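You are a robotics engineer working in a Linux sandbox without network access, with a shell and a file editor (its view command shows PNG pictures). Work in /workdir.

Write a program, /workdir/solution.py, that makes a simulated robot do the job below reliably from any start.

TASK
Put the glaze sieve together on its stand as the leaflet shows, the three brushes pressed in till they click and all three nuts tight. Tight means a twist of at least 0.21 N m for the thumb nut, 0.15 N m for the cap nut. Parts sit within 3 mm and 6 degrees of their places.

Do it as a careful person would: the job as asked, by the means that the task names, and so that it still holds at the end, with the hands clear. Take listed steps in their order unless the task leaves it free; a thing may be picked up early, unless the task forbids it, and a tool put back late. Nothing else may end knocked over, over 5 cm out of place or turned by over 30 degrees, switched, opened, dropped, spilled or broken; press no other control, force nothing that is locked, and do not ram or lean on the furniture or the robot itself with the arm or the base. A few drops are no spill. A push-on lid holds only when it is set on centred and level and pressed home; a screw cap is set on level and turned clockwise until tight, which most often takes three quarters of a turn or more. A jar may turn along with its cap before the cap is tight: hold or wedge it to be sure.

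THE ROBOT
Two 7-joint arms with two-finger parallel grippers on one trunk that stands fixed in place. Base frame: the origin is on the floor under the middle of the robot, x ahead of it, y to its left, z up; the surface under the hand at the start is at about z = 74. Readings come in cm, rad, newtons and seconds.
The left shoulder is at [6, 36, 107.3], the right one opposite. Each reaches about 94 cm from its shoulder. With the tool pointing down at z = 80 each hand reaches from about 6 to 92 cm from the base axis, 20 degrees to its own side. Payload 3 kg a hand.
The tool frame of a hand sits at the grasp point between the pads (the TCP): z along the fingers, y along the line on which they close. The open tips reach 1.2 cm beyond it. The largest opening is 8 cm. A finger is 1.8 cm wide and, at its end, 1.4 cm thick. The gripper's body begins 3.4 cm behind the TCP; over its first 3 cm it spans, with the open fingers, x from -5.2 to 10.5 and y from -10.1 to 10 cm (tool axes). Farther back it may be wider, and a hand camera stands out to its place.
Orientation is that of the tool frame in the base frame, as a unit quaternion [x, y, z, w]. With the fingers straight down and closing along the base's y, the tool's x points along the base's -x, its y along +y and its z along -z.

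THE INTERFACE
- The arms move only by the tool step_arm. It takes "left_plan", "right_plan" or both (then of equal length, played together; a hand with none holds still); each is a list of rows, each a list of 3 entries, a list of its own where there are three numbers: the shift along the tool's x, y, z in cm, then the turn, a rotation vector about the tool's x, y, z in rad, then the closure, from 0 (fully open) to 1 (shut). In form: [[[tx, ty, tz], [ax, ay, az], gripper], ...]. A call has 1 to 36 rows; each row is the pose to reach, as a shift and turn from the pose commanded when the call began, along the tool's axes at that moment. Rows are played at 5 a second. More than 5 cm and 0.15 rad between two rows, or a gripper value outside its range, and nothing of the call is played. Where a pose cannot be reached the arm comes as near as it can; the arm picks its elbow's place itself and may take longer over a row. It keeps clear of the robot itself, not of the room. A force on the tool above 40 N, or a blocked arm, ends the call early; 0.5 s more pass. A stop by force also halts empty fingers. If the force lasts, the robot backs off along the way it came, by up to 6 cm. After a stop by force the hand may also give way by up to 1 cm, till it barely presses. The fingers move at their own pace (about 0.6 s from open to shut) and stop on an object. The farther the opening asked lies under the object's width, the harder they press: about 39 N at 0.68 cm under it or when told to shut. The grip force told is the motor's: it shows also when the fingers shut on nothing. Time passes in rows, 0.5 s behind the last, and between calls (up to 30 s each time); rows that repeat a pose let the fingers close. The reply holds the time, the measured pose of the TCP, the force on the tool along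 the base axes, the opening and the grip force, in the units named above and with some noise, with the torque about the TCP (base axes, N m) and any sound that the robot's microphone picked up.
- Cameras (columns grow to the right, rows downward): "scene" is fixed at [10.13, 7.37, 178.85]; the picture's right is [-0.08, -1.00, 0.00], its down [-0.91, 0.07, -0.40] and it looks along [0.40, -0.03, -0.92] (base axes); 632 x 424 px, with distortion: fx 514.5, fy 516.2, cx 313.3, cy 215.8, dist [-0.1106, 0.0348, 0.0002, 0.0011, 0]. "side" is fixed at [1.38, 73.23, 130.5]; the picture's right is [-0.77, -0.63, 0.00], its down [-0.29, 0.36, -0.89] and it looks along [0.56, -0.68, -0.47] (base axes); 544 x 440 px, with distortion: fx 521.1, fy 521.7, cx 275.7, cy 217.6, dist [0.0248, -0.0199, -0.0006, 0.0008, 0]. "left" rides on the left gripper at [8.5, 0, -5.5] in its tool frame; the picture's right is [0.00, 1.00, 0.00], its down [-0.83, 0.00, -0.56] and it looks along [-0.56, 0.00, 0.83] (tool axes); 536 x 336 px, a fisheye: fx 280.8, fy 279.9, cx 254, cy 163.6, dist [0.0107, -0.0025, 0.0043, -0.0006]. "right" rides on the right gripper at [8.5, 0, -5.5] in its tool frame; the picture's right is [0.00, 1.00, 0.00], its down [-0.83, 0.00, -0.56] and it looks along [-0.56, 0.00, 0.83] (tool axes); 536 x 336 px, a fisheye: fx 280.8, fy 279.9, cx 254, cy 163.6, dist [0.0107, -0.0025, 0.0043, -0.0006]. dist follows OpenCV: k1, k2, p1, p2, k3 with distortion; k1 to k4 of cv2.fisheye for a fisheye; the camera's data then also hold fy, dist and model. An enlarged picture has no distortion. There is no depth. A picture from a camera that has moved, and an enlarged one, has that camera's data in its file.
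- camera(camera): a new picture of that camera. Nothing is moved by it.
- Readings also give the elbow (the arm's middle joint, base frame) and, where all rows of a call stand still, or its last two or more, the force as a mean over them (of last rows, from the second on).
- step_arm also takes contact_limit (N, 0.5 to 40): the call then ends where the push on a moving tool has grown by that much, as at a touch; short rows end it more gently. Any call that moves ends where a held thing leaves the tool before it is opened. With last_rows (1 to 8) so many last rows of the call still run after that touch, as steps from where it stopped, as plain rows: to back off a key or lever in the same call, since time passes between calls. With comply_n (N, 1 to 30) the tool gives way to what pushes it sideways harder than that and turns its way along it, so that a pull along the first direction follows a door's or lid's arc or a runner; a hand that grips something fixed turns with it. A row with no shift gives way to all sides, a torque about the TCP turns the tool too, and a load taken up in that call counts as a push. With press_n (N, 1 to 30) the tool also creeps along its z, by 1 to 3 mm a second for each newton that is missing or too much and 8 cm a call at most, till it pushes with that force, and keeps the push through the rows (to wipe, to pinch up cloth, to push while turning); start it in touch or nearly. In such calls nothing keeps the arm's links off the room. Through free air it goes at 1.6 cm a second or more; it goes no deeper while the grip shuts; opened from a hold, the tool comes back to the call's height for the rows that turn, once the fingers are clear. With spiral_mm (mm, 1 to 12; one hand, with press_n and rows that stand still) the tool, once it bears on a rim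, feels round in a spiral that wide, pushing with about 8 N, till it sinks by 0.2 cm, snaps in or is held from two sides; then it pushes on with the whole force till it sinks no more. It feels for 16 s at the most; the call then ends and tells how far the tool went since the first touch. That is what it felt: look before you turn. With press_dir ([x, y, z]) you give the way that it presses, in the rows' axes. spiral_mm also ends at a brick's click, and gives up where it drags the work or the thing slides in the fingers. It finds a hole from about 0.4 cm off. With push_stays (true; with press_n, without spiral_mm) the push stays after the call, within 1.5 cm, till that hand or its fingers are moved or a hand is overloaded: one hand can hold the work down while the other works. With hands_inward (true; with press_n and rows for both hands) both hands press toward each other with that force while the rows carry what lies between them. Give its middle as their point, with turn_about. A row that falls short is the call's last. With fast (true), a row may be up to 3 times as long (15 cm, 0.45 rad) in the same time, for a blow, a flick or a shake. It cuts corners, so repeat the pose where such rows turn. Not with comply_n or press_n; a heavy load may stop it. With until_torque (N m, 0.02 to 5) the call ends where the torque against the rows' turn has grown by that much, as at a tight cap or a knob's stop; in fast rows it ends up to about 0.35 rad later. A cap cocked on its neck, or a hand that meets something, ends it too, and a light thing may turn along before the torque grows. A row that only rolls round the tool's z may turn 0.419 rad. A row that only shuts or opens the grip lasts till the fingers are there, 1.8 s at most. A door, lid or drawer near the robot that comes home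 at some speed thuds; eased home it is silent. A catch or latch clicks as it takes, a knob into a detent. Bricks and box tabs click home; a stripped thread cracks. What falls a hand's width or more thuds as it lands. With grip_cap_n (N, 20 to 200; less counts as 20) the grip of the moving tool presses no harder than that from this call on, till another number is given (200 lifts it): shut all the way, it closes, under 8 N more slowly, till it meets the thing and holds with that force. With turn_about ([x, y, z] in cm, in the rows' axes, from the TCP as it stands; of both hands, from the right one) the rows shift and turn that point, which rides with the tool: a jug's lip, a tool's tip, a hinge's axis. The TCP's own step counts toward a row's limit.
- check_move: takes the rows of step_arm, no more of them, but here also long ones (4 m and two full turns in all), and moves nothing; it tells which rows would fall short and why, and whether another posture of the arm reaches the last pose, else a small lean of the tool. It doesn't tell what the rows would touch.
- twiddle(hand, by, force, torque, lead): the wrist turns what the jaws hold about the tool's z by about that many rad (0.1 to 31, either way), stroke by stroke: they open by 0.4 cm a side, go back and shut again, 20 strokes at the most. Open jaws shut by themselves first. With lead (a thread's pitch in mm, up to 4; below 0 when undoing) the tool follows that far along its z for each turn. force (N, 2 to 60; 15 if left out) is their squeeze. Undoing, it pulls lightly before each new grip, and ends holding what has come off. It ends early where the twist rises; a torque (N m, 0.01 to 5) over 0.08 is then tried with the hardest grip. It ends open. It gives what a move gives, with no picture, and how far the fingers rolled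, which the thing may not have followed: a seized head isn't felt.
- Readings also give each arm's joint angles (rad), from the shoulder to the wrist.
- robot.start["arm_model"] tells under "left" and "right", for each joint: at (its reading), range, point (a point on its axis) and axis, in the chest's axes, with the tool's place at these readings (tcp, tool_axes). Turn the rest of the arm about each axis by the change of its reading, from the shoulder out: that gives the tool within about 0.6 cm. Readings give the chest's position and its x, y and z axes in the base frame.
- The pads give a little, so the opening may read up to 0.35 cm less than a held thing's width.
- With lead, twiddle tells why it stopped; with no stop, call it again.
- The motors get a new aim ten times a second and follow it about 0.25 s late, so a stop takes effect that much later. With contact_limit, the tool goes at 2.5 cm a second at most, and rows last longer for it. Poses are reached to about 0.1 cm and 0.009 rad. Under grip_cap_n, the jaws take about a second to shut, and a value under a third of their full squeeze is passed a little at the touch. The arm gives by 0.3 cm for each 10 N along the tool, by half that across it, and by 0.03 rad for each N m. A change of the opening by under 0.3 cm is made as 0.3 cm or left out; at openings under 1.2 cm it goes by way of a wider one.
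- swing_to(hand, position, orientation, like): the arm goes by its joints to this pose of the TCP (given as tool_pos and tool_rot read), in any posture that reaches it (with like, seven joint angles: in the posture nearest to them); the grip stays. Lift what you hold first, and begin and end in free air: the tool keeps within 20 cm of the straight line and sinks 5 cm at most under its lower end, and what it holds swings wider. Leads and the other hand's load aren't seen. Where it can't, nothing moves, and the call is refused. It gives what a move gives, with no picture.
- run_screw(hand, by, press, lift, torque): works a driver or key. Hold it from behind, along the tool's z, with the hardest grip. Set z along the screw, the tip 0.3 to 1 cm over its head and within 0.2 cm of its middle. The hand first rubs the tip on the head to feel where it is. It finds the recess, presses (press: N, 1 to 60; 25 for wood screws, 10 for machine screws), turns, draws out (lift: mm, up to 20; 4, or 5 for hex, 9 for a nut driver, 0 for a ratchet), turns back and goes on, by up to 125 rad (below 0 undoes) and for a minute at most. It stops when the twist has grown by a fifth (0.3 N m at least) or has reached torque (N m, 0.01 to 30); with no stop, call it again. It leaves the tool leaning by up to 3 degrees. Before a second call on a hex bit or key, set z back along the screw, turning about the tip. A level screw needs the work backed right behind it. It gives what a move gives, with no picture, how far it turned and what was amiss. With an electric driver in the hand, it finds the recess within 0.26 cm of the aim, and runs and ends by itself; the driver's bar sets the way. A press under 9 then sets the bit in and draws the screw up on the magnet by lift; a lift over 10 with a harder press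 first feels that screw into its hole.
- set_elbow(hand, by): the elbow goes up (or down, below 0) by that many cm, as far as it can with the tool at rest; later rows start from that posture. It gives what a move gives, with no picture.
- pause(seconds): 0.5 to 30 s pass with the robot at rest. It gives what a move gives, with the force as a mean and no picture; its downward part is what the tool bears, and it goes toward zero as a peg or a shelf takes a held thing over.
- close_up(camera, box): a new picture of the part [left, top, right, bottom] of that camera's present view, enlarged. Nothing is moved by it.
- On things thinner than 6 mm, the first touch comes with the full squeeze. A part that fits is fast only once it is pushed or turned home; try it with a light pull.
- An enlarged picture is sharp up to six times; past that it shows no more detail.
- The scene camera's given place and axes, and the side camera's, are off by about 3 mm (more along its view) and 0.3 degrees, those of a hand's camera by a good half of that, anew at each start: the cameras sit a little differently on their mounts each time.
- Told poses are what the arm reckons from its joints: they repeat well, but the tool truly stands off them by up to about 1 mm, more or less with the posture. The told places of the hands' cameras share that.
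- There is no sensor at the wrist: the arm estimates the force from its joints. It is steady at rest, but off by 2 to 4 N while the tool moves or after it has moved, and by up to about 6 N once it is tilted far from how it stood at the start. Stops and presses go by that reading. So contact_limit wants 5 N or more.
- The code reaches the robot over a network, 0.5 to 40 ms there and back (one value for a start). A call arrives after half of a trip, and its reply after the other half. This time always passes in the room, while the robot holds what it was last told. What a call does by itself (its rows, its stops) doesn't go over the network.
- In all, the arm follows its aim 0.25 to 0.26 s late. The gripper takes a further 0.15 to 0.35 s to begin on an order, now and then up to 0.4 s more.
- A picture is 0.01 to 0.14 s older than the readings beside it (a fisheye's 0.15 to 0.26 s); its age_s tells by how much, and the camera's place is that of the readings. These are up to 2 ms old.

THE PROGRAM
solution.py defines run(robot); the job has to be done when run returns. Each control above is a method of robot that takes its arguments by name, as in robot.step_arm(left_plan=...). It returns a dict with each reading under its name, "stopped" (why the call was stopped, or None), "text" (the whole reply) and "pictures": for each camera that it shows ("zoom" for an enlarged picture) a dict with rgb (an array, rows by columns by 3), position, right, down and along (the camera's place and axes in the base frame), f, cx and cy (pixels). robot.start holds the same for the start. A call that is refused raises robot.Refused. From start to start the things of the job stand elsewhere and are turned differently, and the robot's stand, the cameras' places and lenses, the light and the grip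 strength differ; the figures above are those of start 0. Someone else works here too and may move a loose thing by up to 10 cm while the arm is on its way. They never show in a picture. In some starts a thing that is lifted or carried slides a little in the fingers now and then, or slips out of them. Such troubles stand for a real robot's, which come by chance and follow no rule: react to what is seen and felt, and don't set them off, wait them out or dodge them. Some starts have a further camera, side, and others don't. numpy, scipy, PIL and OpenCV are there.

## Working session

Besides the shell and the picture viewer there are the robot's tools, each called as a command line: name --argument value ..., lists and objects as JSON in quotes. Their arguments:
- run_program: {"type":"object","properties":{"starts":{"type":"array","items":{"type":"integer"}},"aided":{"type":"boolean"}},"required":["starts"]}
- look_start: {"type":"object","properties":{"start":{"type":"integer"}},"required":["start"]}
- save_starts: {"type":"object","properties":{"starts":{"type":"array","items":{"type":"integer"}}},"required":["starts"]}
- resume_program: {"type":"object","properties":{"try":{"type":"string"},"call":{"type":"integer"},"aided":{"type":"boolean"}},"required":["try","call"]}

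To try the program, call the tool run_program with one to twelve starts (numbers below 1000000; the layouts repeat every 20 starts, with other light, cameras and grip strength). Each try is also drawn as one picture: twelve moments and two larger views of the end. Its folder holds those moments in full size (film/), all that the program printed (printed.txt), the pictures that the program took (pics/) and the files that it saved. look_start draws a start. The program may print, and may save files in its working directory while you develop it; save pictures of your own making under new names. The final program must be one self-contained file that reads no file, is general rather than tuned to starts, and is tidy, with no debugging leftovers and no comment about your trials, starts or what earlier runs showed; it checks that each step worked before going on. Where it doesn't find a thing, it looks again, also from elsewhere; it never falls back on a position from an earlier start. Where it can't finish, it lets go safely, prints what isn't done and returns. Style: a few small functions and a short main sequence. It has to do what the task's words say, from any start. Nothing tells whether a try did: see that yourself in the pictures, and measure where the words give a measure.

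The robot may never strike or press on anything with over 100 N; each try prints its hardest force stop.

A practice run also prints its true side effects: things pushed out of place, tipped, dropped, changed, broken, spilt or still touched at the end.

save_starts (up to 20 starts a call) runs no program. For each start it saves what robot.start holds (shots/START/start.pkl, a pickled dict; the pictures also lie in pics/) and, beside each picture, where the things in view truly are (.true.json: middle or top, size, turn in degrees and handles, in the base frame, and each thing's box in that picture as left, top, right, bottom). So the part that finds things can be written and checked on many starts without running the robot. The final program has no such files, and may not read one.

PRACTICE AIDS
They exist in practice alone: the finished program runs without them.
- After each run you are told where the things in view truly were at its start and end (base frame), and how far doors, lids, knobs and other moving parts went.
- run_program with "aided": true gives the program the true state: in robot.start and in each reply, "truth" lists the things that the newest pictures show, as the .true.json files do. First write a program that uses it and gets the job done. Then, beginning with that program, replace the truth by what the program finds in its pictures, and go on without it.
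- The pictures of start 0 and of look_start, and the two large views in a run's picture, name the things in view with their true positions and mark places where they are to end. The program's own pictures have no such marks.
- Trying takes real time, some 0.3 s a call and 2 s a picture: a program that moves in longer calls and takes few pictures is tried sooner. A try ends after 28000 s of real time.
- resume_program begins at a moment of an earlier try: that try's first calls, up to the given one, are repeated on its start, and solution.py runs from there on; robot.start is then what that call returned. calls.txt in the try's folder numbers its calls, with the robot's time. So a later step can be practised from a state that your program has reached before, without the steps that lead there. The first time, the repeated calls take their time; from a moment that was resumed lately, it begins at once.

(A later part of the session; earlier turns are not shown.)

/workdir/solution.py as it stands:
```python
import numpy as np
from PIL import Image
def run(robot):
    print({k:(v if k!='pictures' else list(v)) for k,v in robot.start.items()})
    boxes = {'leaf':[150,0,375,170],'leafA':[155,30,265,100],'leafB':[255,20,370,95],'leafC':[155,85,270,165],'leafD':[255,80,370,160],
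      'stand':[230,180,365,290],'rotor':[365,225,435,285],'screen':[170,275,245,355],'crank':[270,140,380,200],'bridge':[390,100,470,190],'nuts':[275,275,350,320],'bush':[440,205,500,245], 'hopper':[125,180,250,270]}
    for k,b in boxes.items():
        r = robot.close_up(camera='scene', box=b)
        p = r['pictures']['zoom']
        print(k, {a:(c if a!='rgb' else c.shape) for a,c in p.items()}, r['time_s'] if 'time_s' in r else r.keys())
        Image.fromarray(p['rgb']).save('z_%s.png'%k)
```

View /workdir/v/a.png

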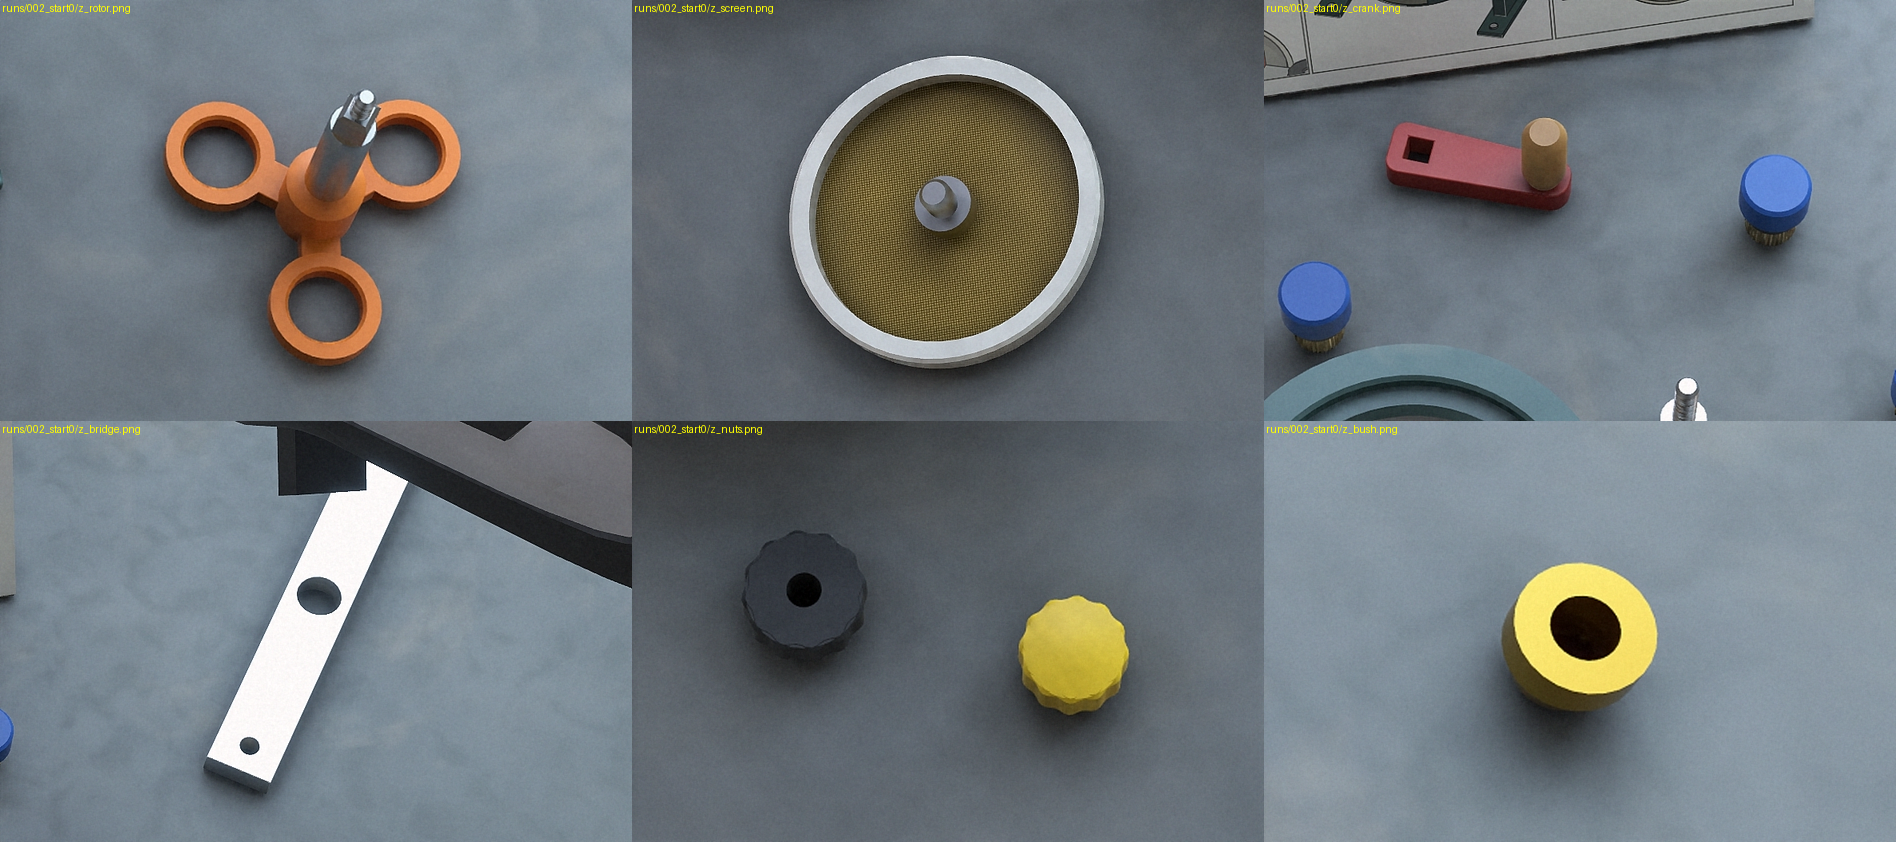

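View /workdir/v/s1.png

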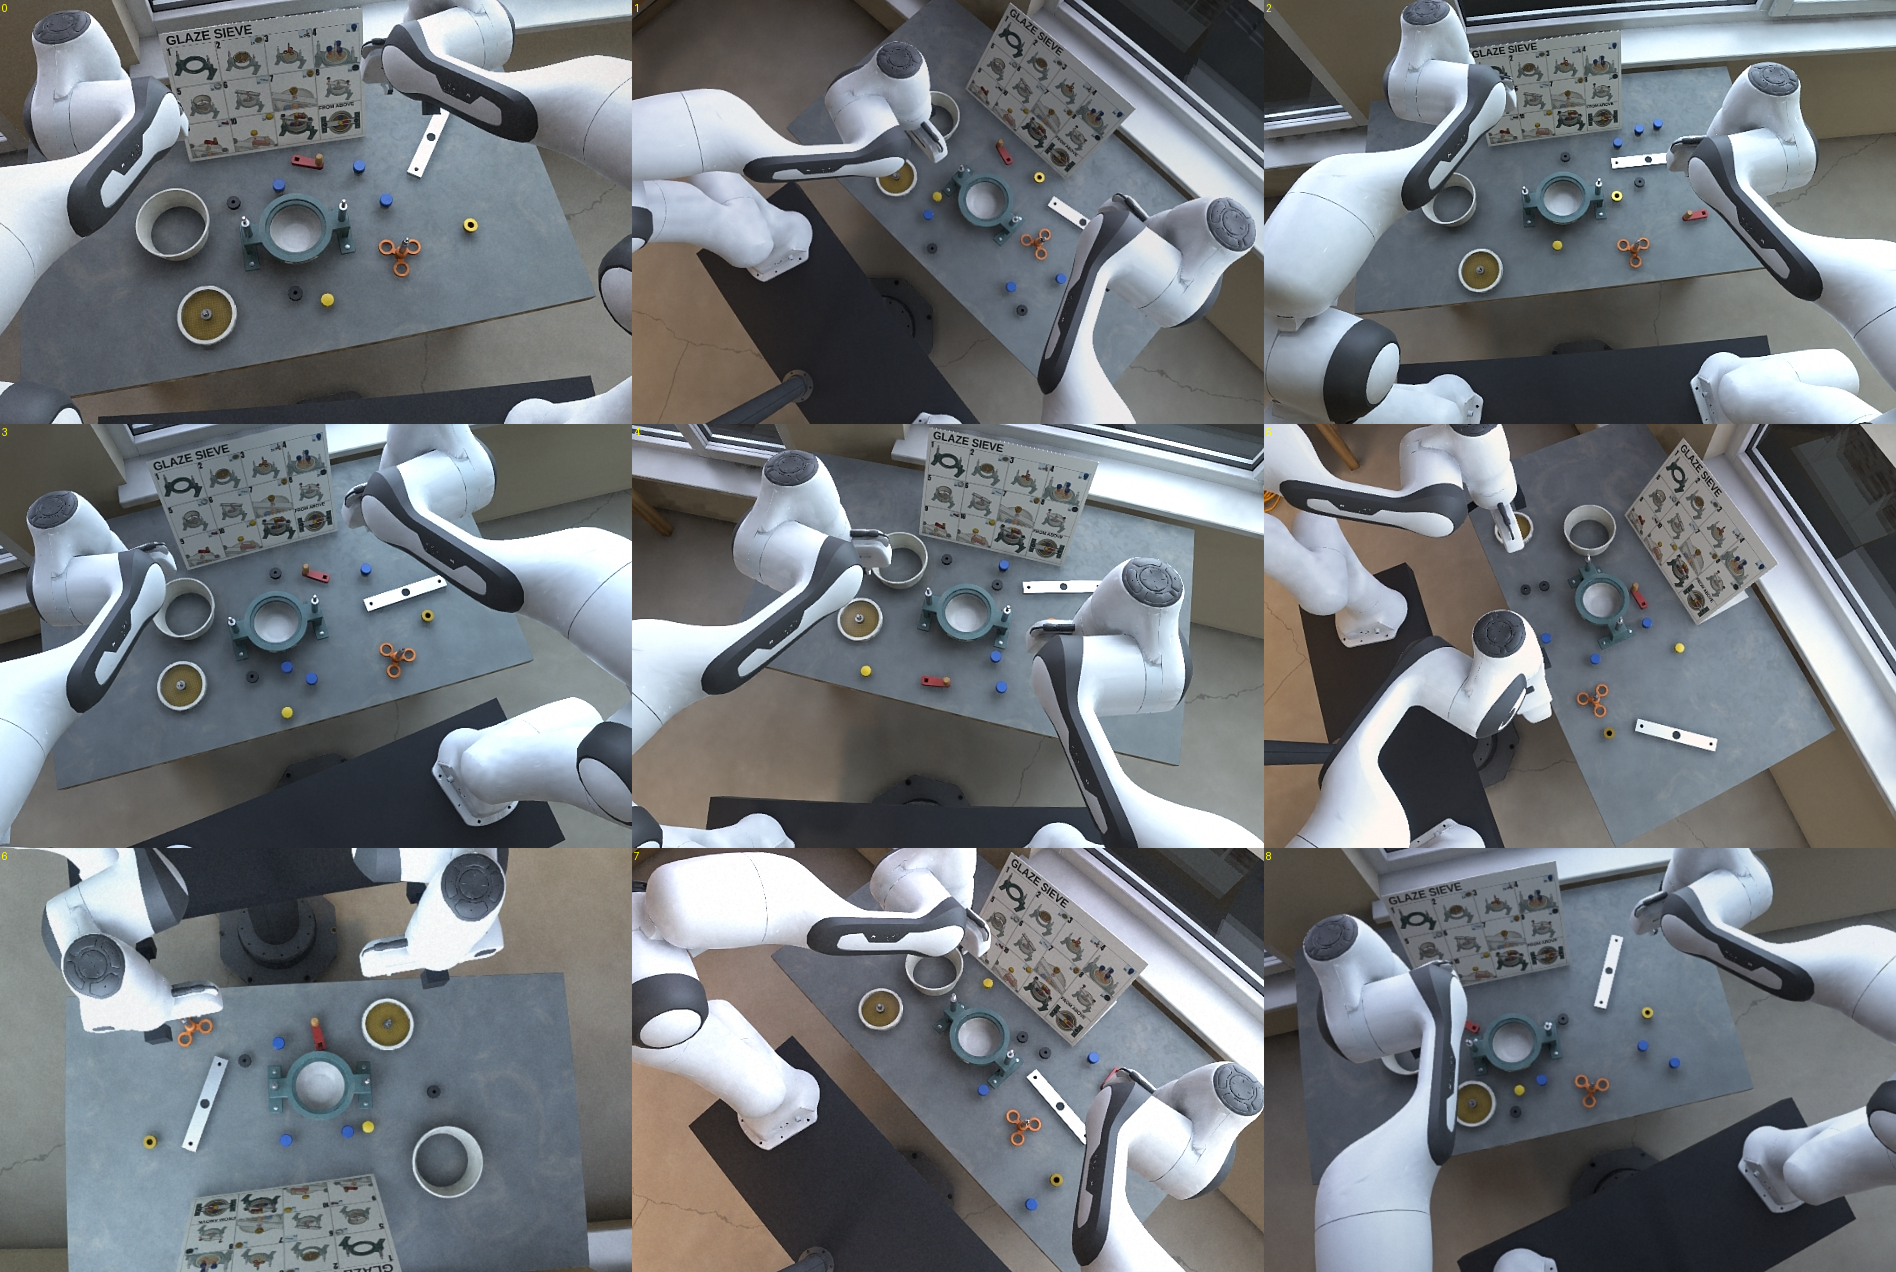

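View /workdir/v/s2.png

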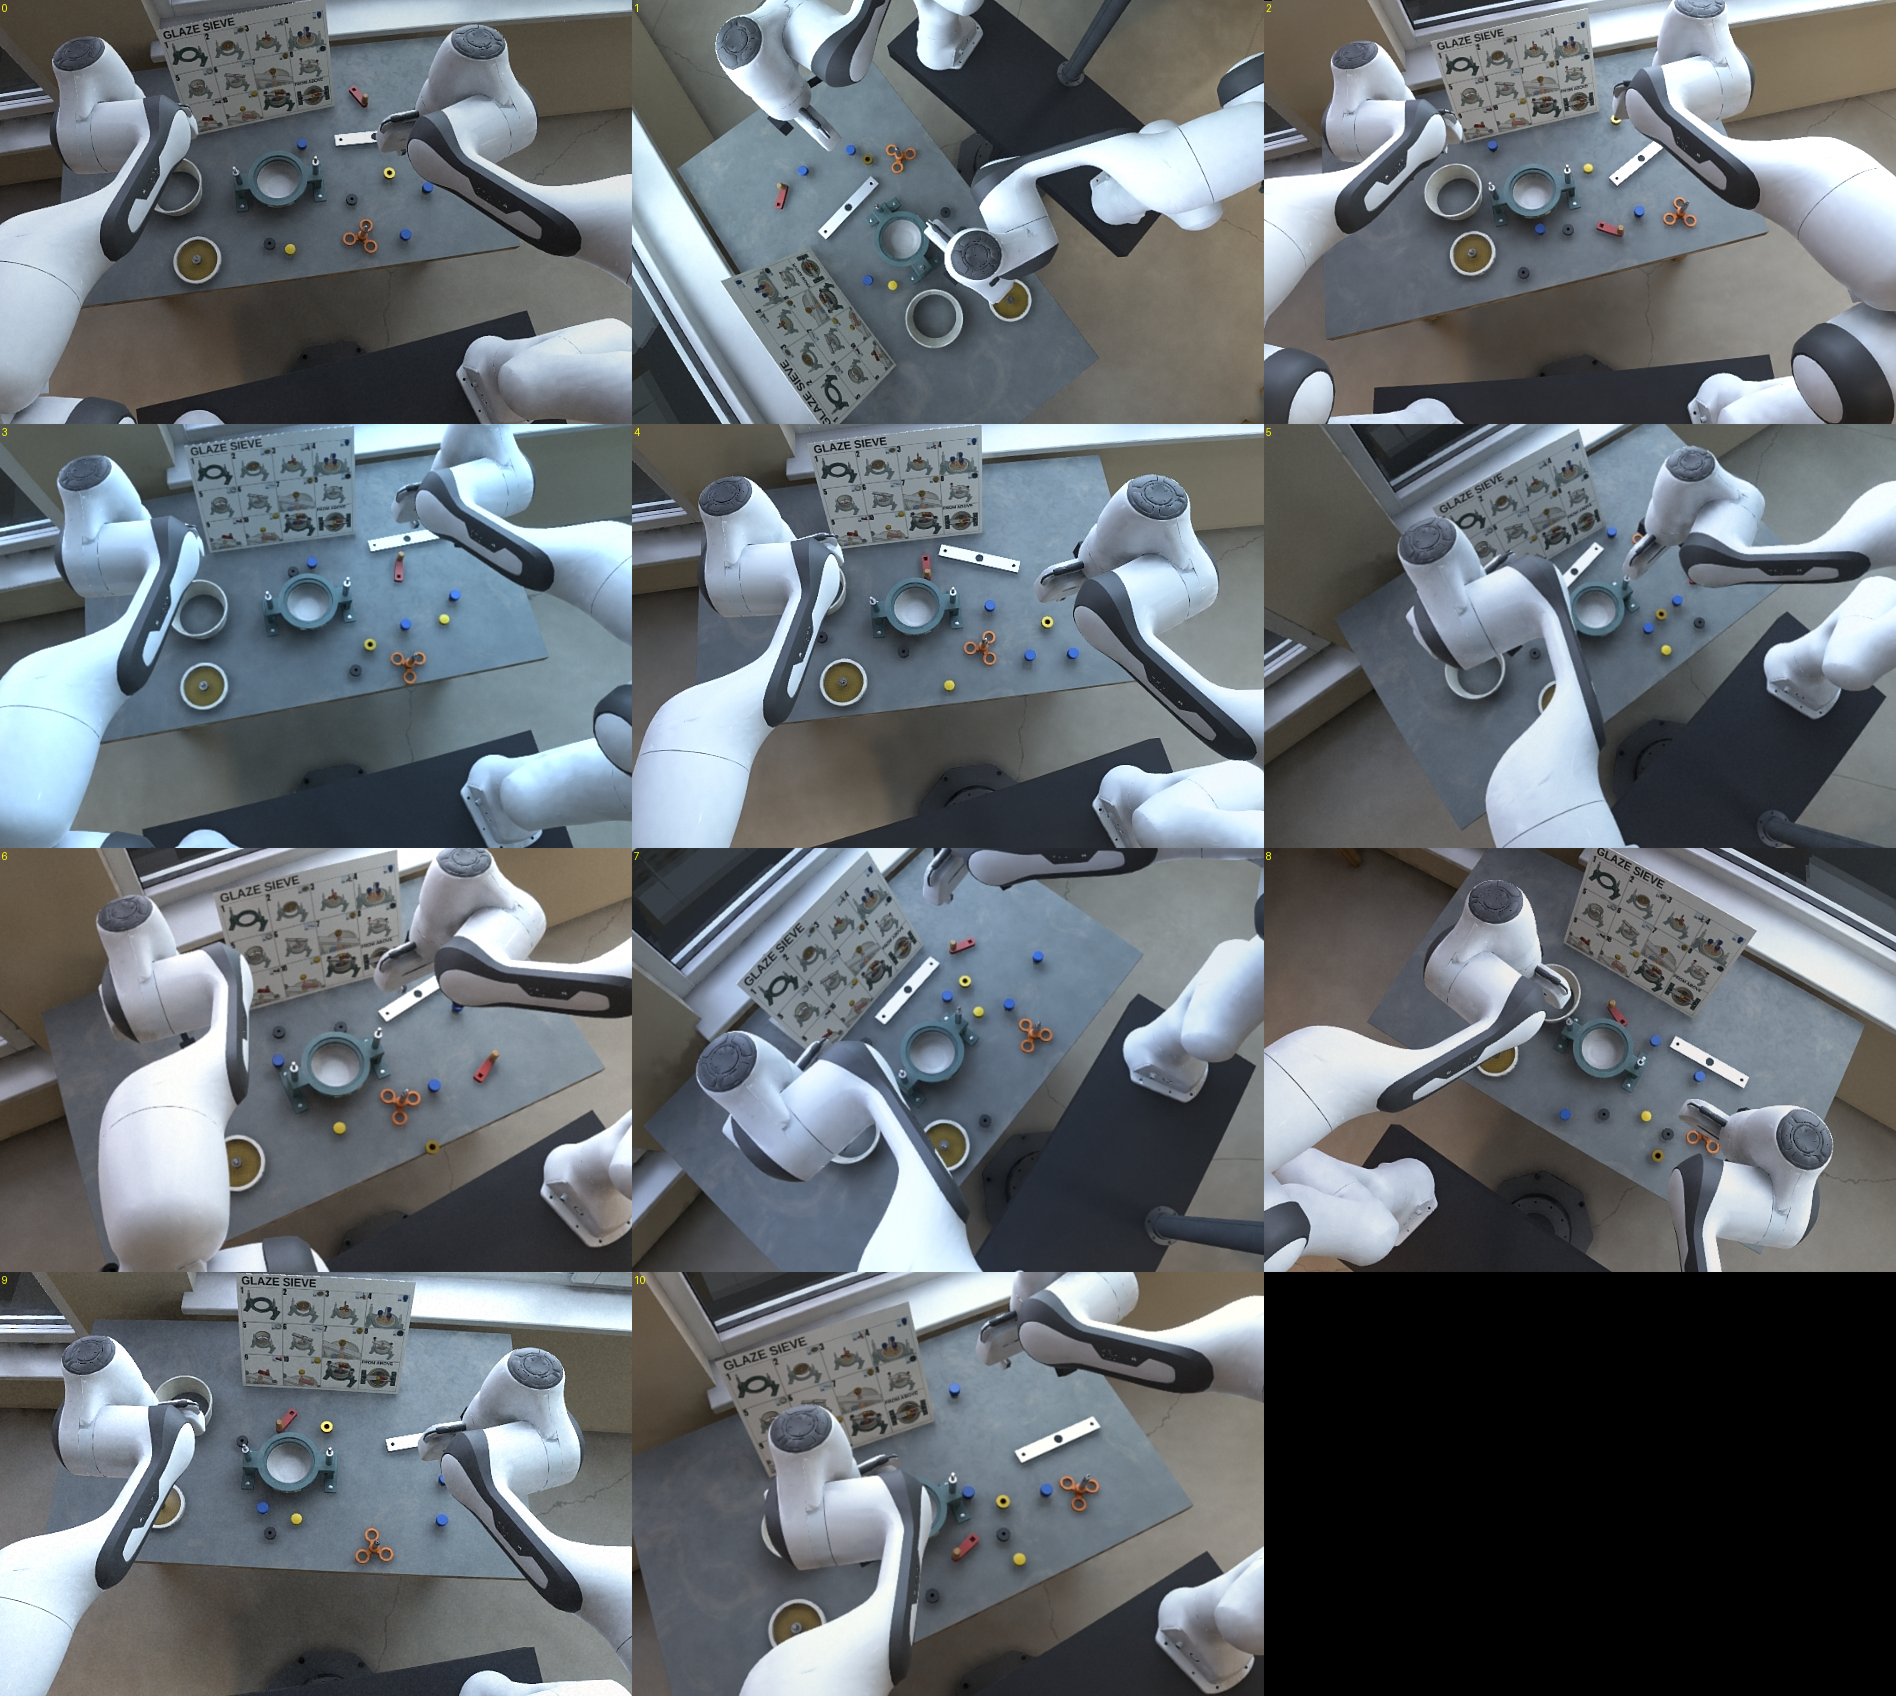

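```bash
cd /workdir; cat > truth.py <<'EOF'
import json,glob
def truth(i):
    T={}
    for f in glob.glob(f'/workdir/shots/{i}/pics/*.true.json'):
        for t in json.load(open(f))['things']:
            T[(t['name'],tuple(t['centre']))]=t
    return sorted(T.values(),key=lambda t:t['name'])
EOF
python3 - <<'EOF'
from truth import truth
import numpy as np, cv2
from collections import defaultdict
D=defaultdict(list)
for i in range(20):
    T=truth(i)
    for t in T: D[t['name']].append(t['centre']+[t['yaw'],t['tilt']]+t['size']+t['foot_top_z'])
    print(i,len(T),[ (t['name'][-6:],t['centre'][:2],t['yaw']) for t in T if t['name'] in('catch bowl','leaflet')])
np.set_printoptions(suppress=True,linewidth=200)
for k,v in D.items():
    v=np.array(v);print(k,len(v));print('  ',v.min(0));print('  ',v.max(0))
# draw
S=4
img=np.full((4*330,5*400,3),255,np.uint8)
col={'brass bush':(0,140,180),'brush rotor':(0,120,255),'cap nut':(0,220,255),'catch bowl':(90,120,40),'leaflet':(150,150,150),'mesh screen':(40,120,150),'sieve bridge':(200,200,200),'sieve brush':(255,60,0),'sieve crank':(0,0,220),'sieve hopper':(100,100,100),'thumb nut':(0,0,0)}
for i in range(20):
    ox,oy=(i%5)*400+200,(i//5)*330+410
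    P=lambda x,y:(int(ox-y*S),int(oy-x*S))
    cv2.rectangle(img,((i%5)*400,(i//5)*330),((i%5)*400+400,(i//5)*330+330),(0,0,0))
    cv2.putText(img,str(i),((i%5)*400+5,(i//5)*330+20),0,0.7,(0,0,0),2)
    for t in truth(i):
        x,y,_=t['centre'];a=np.radians(t['yaw']);L,W,_=t['size']
        c=col[t['name']]
        def rect(L,W,c,a=a,x=x,y=y):
            pts=[P(x+sx*L/2*np.cos(a)-sy*W/2*np.sin(a),y+sx*L/2*np.sin(a)+sy*W/2*np.cos(a)) for sx,sy in((1,1),(1,-1),(-1,-1),(-1,1))]
            cv2.polylines(img,[np.array(pts)],True,c,2)
        if t['name'] in('leaflet','sieve bridge','sieve crank'): rect(L,W,c)
        else: cv2.circle(img,P(x,y),int(L/2*S),c,2)
        if t['name']=='catch bowl':
            cv2.circle(img,P(x,y),int(7.6*S),c,2); rect(12,24,c)
cv2.imwrite('v/lay.png',img)
EOF
```

```text
0 14 [('h bowl', [50.6, 8.0], 6.0), ('eaflet', [82.9, 11.7], -85.0)]
1 13 [('h bowl', [56.2, 7.2], 7.0)]
2 14 [('h bowl', [57.5, 2.6], 2.0), ('eaflet', [89.9, 4.3], -86.0)]
3 14 [('h bowl', [52.6, -5.3], -6.0), ('eaflet', [84.6, -10.3], -95.0)]
4 13 [('h bowl', [63.8, -13.4], -12.0)]
5 13 [('h bowl', [66.7, 12.1], 2.0)]
6 13 [('h bowl', [65.3, 4.1], -7.0)]
7 14 [('h bowl', [50.7, 12.3], -1.0), ('eaflet', [78.1, 14.9], -90.0)]
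8 13 [('h bowl', [60.7, 13.2], -13.0)]
9 13 [('h bowl', [63.1, 4.3], -5.0)]
10 13 [('h bowl', [57.4, -2.3], -11.0)]
11 13 [('h bowl', [63.0, 7.1], 9.0)]
12 13 [('h bowl', [61.0, -2.1], -3.0)]
13 13 [('h bowl', [66.1, 0.9], -10.0)]
14 14 [('h bowl', [54.9, -9.2], -9.0), ('eaflet', [86.2, -14.1], -102.0)]
15 14 [('h bowl', [51.8, -0.1], -4.0), ('eaflet', [82.2, -10.6], -100.0)]
16 14 [('h bowl', [51.3, -3.1], -6.0), ('eaflet', [82.6, -8.0], -93.0)]
17 14 [('h bowl', [62.9, 13.0], 3.0), ('eaflet', [93.7, 18.3], -89.0)]
18 13 [('h bowl', [67.8, 1.1], -11.0)]
19 13 [('h bowl', [55.4, 5.3], -4.0)]
brass bush 20
   [  26.4  -51.1   75.1 -158.     0.     3.     3.     2.2   74.    76.2]
   [ 86.4   3.   75.1 168.    0.    3.    3.    2.2  74.   76.2]
brush rotor 20
   [  33.   -38.4   78.9 -163.     0.     9.1    8.1    9.7   74.    83.7]
   [ 61.3  -1.3  78.9 177.    0.    9.1   8.1   9.7  74.   83.7]
cap nut 20
   [  31.8  -36.6   74.9 -138.     0.     2.6    2.6    1.8   74.    75.8]
   [ 82.3  22.6  74.9 163.    0.    2.6   2.6   1.8  74.   75.8]
catch bowl 20
   [ 50.6 -13.4  76.3 -13.    0.   12.5  12.5   4.6  74.   78.6]
   [67.8 13.2 76.3  9.   0.  12.5 12.5  4.6 74.  78.6]
leaflet 8
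   [  78.1  -14.1   87.3 -102.     0.    42.    19.3   26.5   74.   100.5]
   [ 93.7  18.3  87.3 -85.    0.   42.   19.3  26.5  74.  100.5]
mesh screen 20
   [  35.    13.2   75.8 -178.     0.    12.2   12.2    3.6   74.    77.6]
   [ 63.3  46.2  75.8 180.    0.   12.2  12.2   3.6  74.   77.6]
sieve bridge 20
   [  49.6  -40.4   74.6 -180.     0.    22.4    3.4    1.2   74.    75.2]
   [ 76.5 -12.4  74.6 150.    0.   22.4   3.4   1.2  74.   75.2]
sieve brush 60
   [  30.6  -41.6   75.7 -179.     0.     2.8    2.8    3.4   74.    77.3]
   [ 81.4  18.5  75.7 178.    0.    2.8   2.8   3.4  74.   77.3]
sieve crank 20
   [  36.6  -39.    76.3 -177.     0.     7.4    2.3    4.6   74.    78.6]
   [ 85.7  23.   76.3 170.    0.    7.4   2.3   4.6  74.   78.6]
sieve hopper 20
   [  54.1    4.9   77.  -115.     0.    15.6   15.6    6.    74.    80. ]
   [ 88.3  38.7  77.  163.    0.   15.6  15.6   6.   74.   80. ]
thumb nut 40
   [  32.   -28.1   74.7 -179.     0.     3.     3.     1.5   74.    75.5]
   [ 81.6  29.9  74.7 169.    0.    3.    3.    1.5  74.   75.5]
```

View /workdir/v/lay.png

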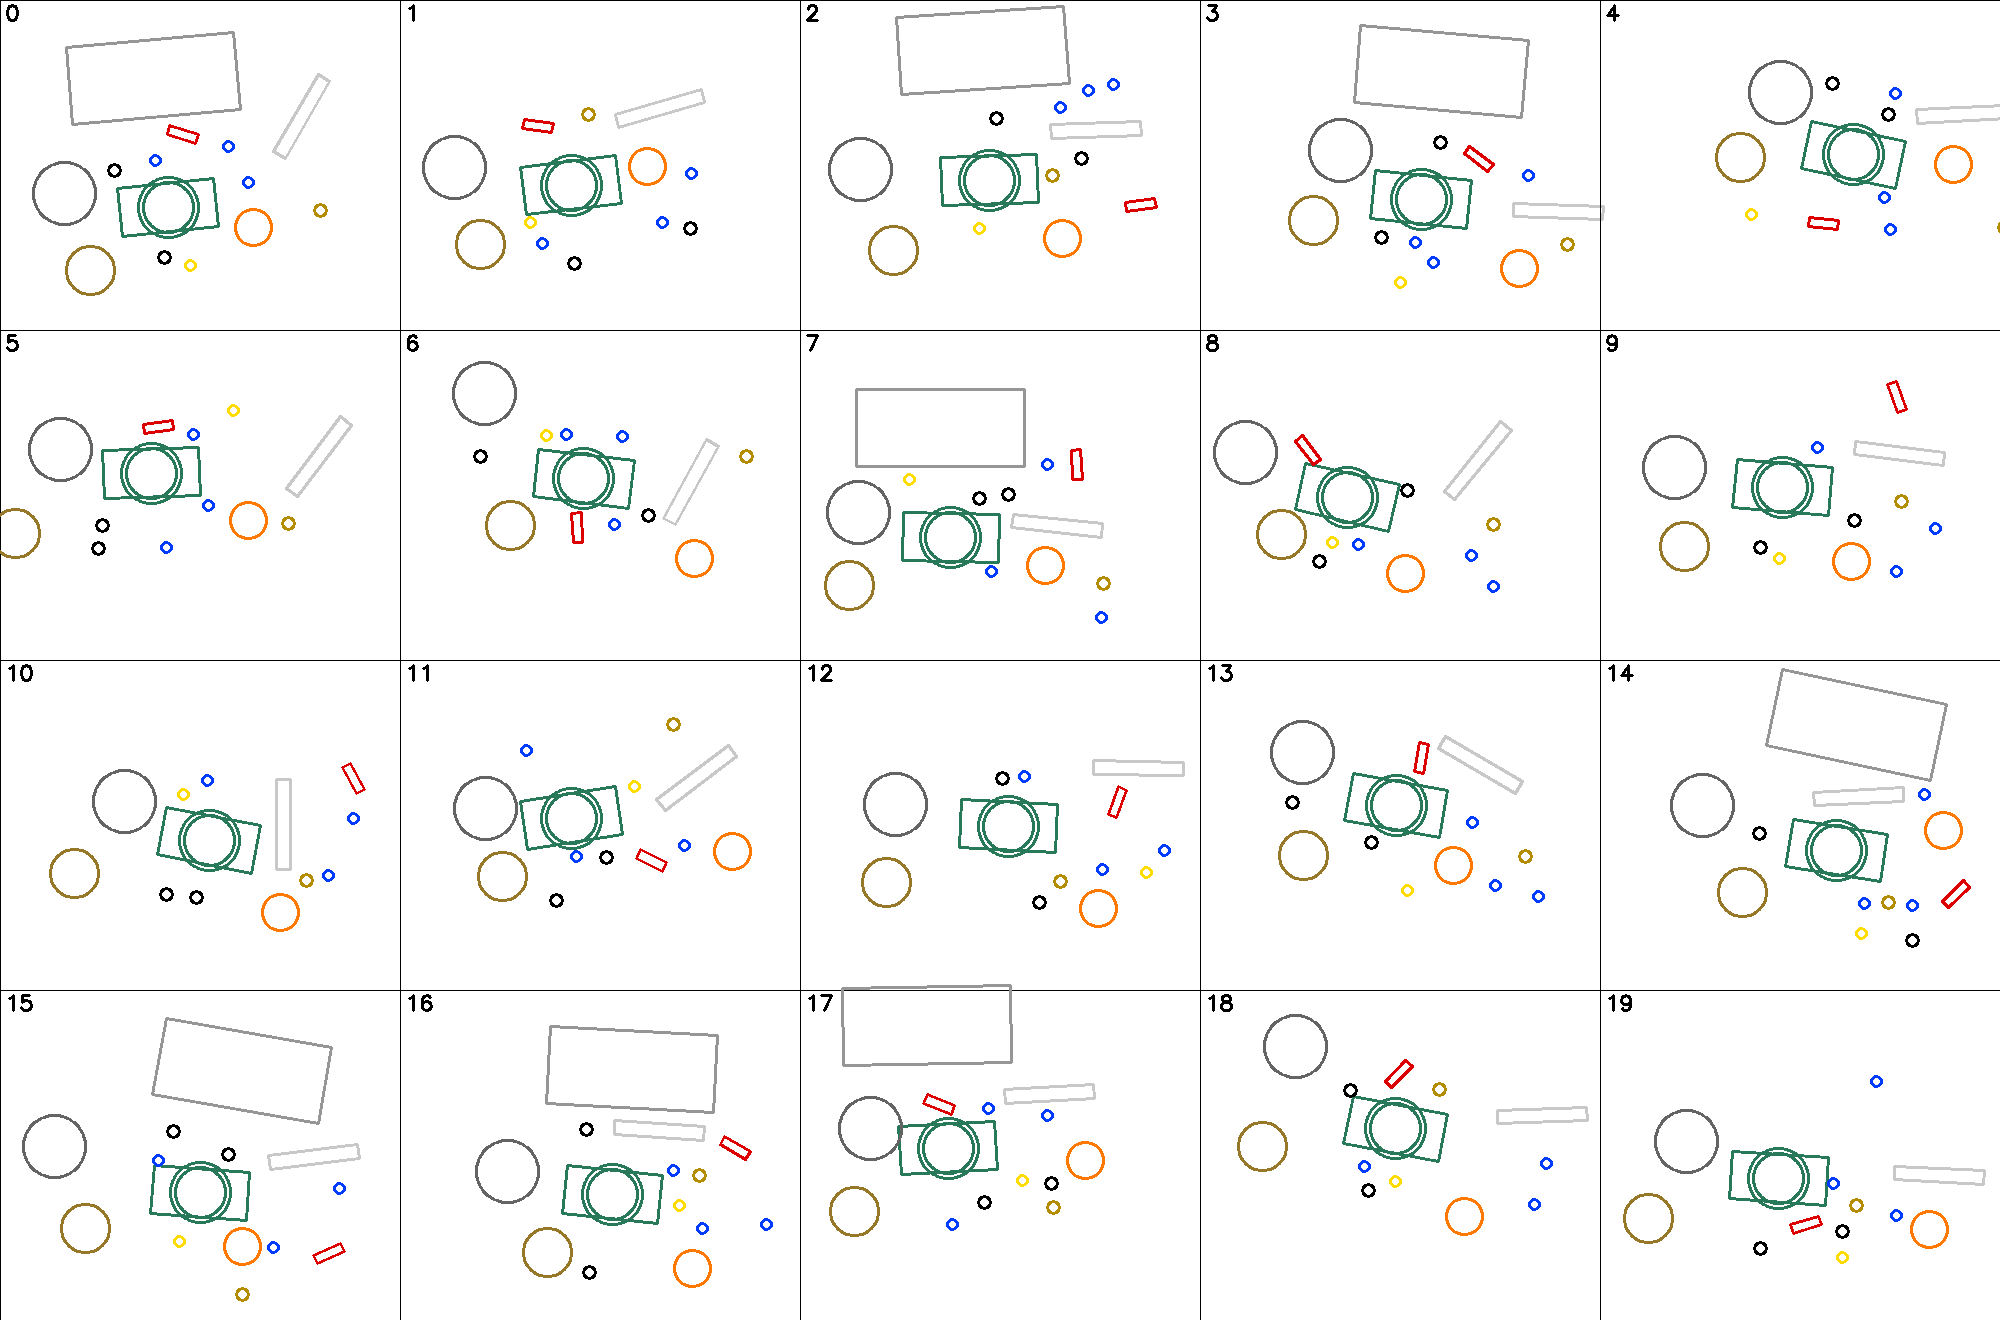

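```bash
cd /workdir; cat > dev.py <<'EOF'
import numpy as np, cv2, pickle, json, time
from scipy.spatial.transform import Rotation as Rot
def down(yaw=0., tilt=0.):
    """yaw in deg about base z; tilt deg about tool y"""
    R0=np.diag([-1.,1,-1])
    return Rot.from_euler('z',yaw,degrees=True).as_matrix()@R0@Rot.from_euler('y',tilt,degrees=True).as_matrix()
def project(pic,P):
    P=np.asarray(P,float); q=(P-pic['position'])@np.array([pic['right'],pic['down'],pic['along']]).T
    x,y=q[...,0]/q[...,2],q[...,1]/q[...,2]
    k=pic.get('dist'); m=pic.get('model')
    if m=='fisheye':
        r=np.hypot(q[...,0],q[...,1])+1e-12; t=np.arctan2(r,q[...,2]); d=t*(1+k[0]*t**2+k[1]*t**4+k[2]*t**6+k[3]*t**8)
        x,y=q[...,0]*d/r,q[...,1]*d/r
    elif k is not None:
        r2=x*x+y*y; s=1+k[0]*r2+k[1]*r2**2+k[4]*r2**3
        x,y=x*s+2*k[2]*x*y+k[3]*(r2+2*x*x), y*s+k[2]*(r2+2*y*y)+2*k[3]*x*y
    return np.stack([pic['f']*x+pic['cx'],pic.get('fy',pic['f'])*y+pic['cy']],-1)
def ray(pic,uv):
    uv=np.asarray(uv,float)
    K=np.array([[pic['f'],0,pic['cx']],[0,pic.get('fy',pic['f']),pic['cy']],[0,0,1]])
    u=uv.reshape(-1,1,2)
    if pic.get('model')=='fisheye': n=cv2.fisheye.undistortPoints(u,K,np.array(pic['dist']))
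    else: n=cv2.undistortPoints(u,K,np.array(pic.get('dist',[0,0,0,0]),float))
    n=n.reshape(-1,2); d=np.c_[n,np.ones(len(n))]@np.array([pic['right'],pic['down'],pic['along']])
    d/=np.linalg.norm(d,axis=1)[:,None]
    return d.reshape(uv.shape[:-1]+(3,))
def onplane(pic,uv,z):
    d=ray(pic,uv); p=np.array(pic['position']); return p+d*((z-p[2])/d[...,2])[...,None]
def load(path):
    from PIL import Image
    path=path.replace('.png','').replace('.json','')
    p=json.load(open(path+'.json')); p={k:(np.array(v) if isinstance(v,list) else v) for k,v in p.items()}
    p['rgb']=np.array(Image.open(path+'.png').convert('RGB')); return p
class Dev:
    def __init__(s,robot):
        s.r=robot; s.last=robot.start; s.g={h:1-robot.start[h+'_width']/8 if robot.start[h+'_width']<7.9 else 0. for h in('left','right')}; s.shots={}
    def pose(s,h): return np.array(s.last[h+'_tool_pos'],float),Rot.from_quat(s.last[h+'_tool_rot']).as_matrix()
    def call(s,name,**k):
        t=time.time(); r=getattr(s.r,name)(**k)
        if 'left_tool_pos' in r: s.last=r
        s.dt=time.time()-t
        return r
    def move(s,h,p=None,R=None,g=None,step=4.,hold=1,**k):
        p0,R0=s.pose(h); p=p0 if p is None else np.array(p,float); R=R0 if R is None else R
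        if g is not None: s.g[h]=g
        d=R0.T@(p-p0); a=Rot.from_matrix(R0.T@R).as_rotvec()
        n=int(max(1,np.ceil(np.linalg.norm(d)/step),np.ceil(np.linalg.norm(a)/.14)))
        if n>34:
            s.move(h,(p+p0)/2,R0@Rot.from_rotvec(a/2).as_matrix(),step=step,hold=0,**k); return s.move(h,p,R,step=step,hold=hold,**k)
        rows=[[(d*min(1,i/n)).tolist(),(a*min(1,i/n)).tolist(),s.g[h]] for i in range(1,n+1+hold)]
        r=s.call('step_arm',**{h+'_plan':rows},**k)
        q,Q=s.pose(h)
        print('move',h,np.round(p,2),'err',np.round(q-p,2),np.round(Rot.from_matrix(Q@R.T).as_rotvec(),3),'F',r[h+'_ft_force'],'w',r[h+'_width'],r[h+'_grasp_force'],'t',r['time_s'],r['stopped'] or '')
        return r
    def cam(s,c,name=None):
        r=s.call('camera',camera=c); p=r['pictures'][c]; s.shots[c]=p
        if name: s.save(name,p)
        return p
    def save(s,name,p):
        from PIL import Image
        Image.fromarray(p['rgb']).save(name+'.png'); json.dump({k:(v.tolist() if hasattr(v,'tolist') else v) for k,v in p.items() if k!='rgb'},open(name+'.json','w'))
    def zoom(s,c,P,rad,name=None,fresh=True):
        pic=s.cam(c) if fresh else s.shots[c]
        u=project(pic,P); w=rad/np.linalg.norm(np.array(P)-pic['position'])*pic['f']
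        H,W=pic['rgb'].shape[:2]
        box=[max(0,u[0]-w),max(0,u[1]-w),min(W,u[0]+w),min(H,u[1]+w)]
        r=s.call('close_up',camera=c,box=[float(b) for b in box]); p=r['pictures']['zoom']
        if name: s.save(name,p)
        return p
CAM=np.array([8.5,0,-5.5]); ALONG=np.array([-.562,0,.827])
def aim(P,dist,R):
    return np.array(P)-R@(CAM+ALONG*dist)
EOF
cat > head.py <<'EOF'
EOF
cat > x1.py <<'EOF'
def run(robot):
    d=Dev(robot)
    r=d.move('left',[40,45,110],down(0)); print(r['text'],r.keys(),d.dt)
    S=np.array([50.6,8,82])
    for i,(yaw,tilt,dist) in enumerate([(0,-34,35),(0,0,35),(60,0,35),(-60,0,35),(0,25,35)]):
        R=down(yaw,tilt); p=aim(S,dist,R); d.move('right',p,R); d.move('right',p,R)
        d.cam('right','st%d'%i); print('cam time',d.dt)
        z=d.zoom('right',S,10,'stz%d'%i,False); print({k:v for k,v in z.items() if k!='rgb'},d.dt)
        for j,sg in enumerate((-1,1)):
            z=d.zoom('right',S+[-sg*1,sg*9.5,5],5,'stp%d_%d'%(i,j),False); print({k:v for k,v in z.items() if k!='rgb'})
    d.move('right',[50,-5,105],down(0))
    d.zoom('side',[50,-5,110],14,'grip_side'); d.zoom('side',S,11,'stand_side')
    R=down(-90,56); p=aim([50,-5,110],40,R); print(p)
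    d.move('left',p,R); d.move('left',p,R)
    d.cam('left','g0'); d.zoom('left',[50,-5,112],12,'gz0',False); d.zoom('left',[47,-5,108],6,'gzz0',False)
    d.move('right',None,down(90)); d.move('right',[50,-5,105],down(90))
    d.cam('left','g1'); d.zoom('left',[50,-5,112],12,'gz1',False); d.zoom('left',[50,-5,108],6,'gzz1',False)
    d.move('right',g=1,hold=4);d.zoom('left',[50,-5,108],6,'gzz2'); d.cam('right','closed')
EOF
cat dev.py x1.py > solution.py
```

```text
(no output)
```

run_program --starts '[0]' --aided true

```text
start 0: the program ran to its end; ended at 36 s after 50 calls; force stops 0; side effects: none; picture: runs/003_start0/film.png
truly, at the start (base frame, cm): mesh screen middle [35.0, 27.5, 75.8], turned 96.0 degrees; brush rotor middle [45.6, -13.3, 78.9], turned -34.0 degrees; sieve hopper middle [54.1, 34.0, 77.0], turned -86.0 degrees; sieve bridge middle [73.4, -25.4, 74.6], turned 150.0 degrees; brass bush middle [50.0, -30.1, 75.1], turned 29.0 degrees; sieve crank middle [68.9, 4.3, 76.3], turned -107.0 degrees; sieve brush middle [62.5, 11.1, 75.7], turned -116.0 degrees; sieve brush middle [65.8, -7.2, 75.7], turned -179.0 degrees; sieve brush middle [57.0, -12.2, 75.7], turned 117.0 degrees; thumb nut middle [59.9, 21.5, 74.7], turned -22.0 degrees; thumb nut middle [38.2, 9.0, 74.7], turned -146.0 degrees; cap nut middle [36.2, 2.5, 74.9], turned -9.0 degrees; leaflet middle [82.9, 11.7, 87.3], turned -85.0 degrees; catch bowl middle [50.6, 8.0, 76.3], turned 6.0 degrees
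truly, at the end (base frame, cm): mesh screen middle [35.0, 27.5, 75.8], turned 96.0 degrees; brush rotor middle [45.6, -13.3, 78.9], turned -34.0 degrees; sieve hopper middle [54.1, 34.0, 77.0], turned -86.0 degrees; sieve bridge middle [73.4, -25.4, 74.6], turned 150.0 degrees; brass bush middle [50.0, -30.1, 75.1], turned 29.0 degrees; sieve crank middle [68.9, 4.3, 76.3], turned -107.0 degrees; sieve brush middle [62.5, 11.1, 75.7], turned -116.0 degrees; sieve brush middle [65.8, -7.2, 75.7], turned -179.0 degrees; sieve brush middle [57.0, -12.2, 75.7], turned 117.0 degrees; thumb nut middle [59.9, 21.5, 74.7], turned -22.0 degrees; thumb nut middle [38.2, 9.0, 74.7], turned -146.0 degrees; cap nut middle [36.2, 2.5, 74.9], turned -9.0 degrees; catch bowl middle [50.6, 8.0, 76.3], turned 6.0 degrees; leaflet middle [82.9, 11.7, 87.3], turned -85.0 degrees
4] F [0.6, 0.4, -0.6] w 8.02 0.1 t 18.7 
cam time 0.5887143611907959
{'position': array([ 40.67,  25.01, 111.01]), 'right': array([ 0.8647,  0.5024, -0.0046]), 'down': array([ 0.4179, -0.714 ,  0.5618]), 'along': array([ 0.279 , -0.4876, -0.8273]), 'f': 886.2, 'cx': 262.7, 'cy': 267.8, 'age_s': 0.186} 0.6157255172729492
{'position': array([ 40.67,  25.01, 111.  ]), 'right': array([ 0.8646,  0.5025, -0.0045]), 'down': array([ 0.4179, -0.714 ,  0.5619]), 'along': array([ 0.2791, -0.4876, -0.8273]), 'f': 1794.1, 'cx': 465.5, 'cy': -248.5, 'age_s': 0.186}
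{'position': array([ 40.67,  25.01, 111.  ]), 'right': array([ 0.8646,  0.5025, -0.0045]), 'down': array([ 0.4179, -0.714 ,  0.5619]), 'along': array([ 0.2791, -0.4876, -0.8272]), 'f': 1317.3, 'cx': 47.1, 'cy': 506.2, 'age_s': 0.186}
move right [ 50.38   8.   107.97] err [-0.06 -0.03 -0.06] [ 0.003 -0.003 -0.003] F [1.7, 0.1, 0.9] w 8.02 0.1 t 21.9 
move right [ 50.38   8.   107.97] err [ 0.05 -0.01  0.06] [-0.004  0.001  0.001] F [1.9, 0.4, 0.1] w 8.02 0.1 t 22.9 
cam time 0.7049970626831055
{'position': array([ 45.07,   7.9 , 116.69]), 'right': array([-9.0e-04,  1.0e+00, -4.5e-03]), 'down': array([0.9872, 0.0016, 0.1596]), 'along': array([ 0.1596, -0.0043, -0.9872]), 'f': 887.5, 'cx': 260.9, 'cy': 269.8, 'age_s': 0.198} 0.5401468276977539
{'position': array([ 45.06,   7.92, 116.69]), 'right': array([-0.0011,  1.    , -0.0047]), 'down': array([0.9873, 0.0019, 0.1593]), 'along': array([ 0.1593, -0.0045, -0.9873]), 'f': 1513.2, 'cx': 748.0, 'cy': 177.0, 'age_s': 0.208}
{'position': array([ 45.06,   7.92, 116.69]), 'right': array([-0.0012,  1.    , -0.0047]), 'down': array([0.9873, 0.0019, 0.1593]), 'along': array([ 0.1593, -0.0045, -0.9873]), 'f': 1493.9, 'cx': -233.6, 'cy': 280.4, 'age_s': 0.208}
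move right [ 50.  -5. 105.] err [-0.05 -0.02 -0.05] [0.002 0.    0.006] F [-0.4, 1.0, 1.4] w 8.02 0.1 t 25.1 
[ 50.         -20.04733946 137.01248554]
move left [ 50.   -20.05 137.01] err [ -5.02  32.54 -13.5 ] [-0.377 -0.38   0.717] F [0.7, 0.9, -0.6] w 8.02 0.0 t 28.0 
move left [ 50.   -20.05 137.01] err [ -5.03  32.54 -13.5 ] [-0.377 -0.38   0.717] F [0.8, 0.7, -0.6] w 8.02 0.0 t 28.7 
move right [ 49.97  -4.92 104.95] err [0.03 0.01 0.02] [ 0.006 -0.    -0.001] F [0.8, -1.2, -0.2] w 8.02 0.3 t 32.4 
move right [ 50.  -5. 105.] err [-0.03 -0.02 -0.02] [-0.003  0.    -0.003] F [1.2, 1.1, 0.0] w 8.02 0.0 t 33.3 
move right [ 49.97  -5.02 104.98] err [0.   0.   0.01] [0. 0. 0.] F [1.1, 1.3, -0.2] w 0.0 30.3 t 36.0
```

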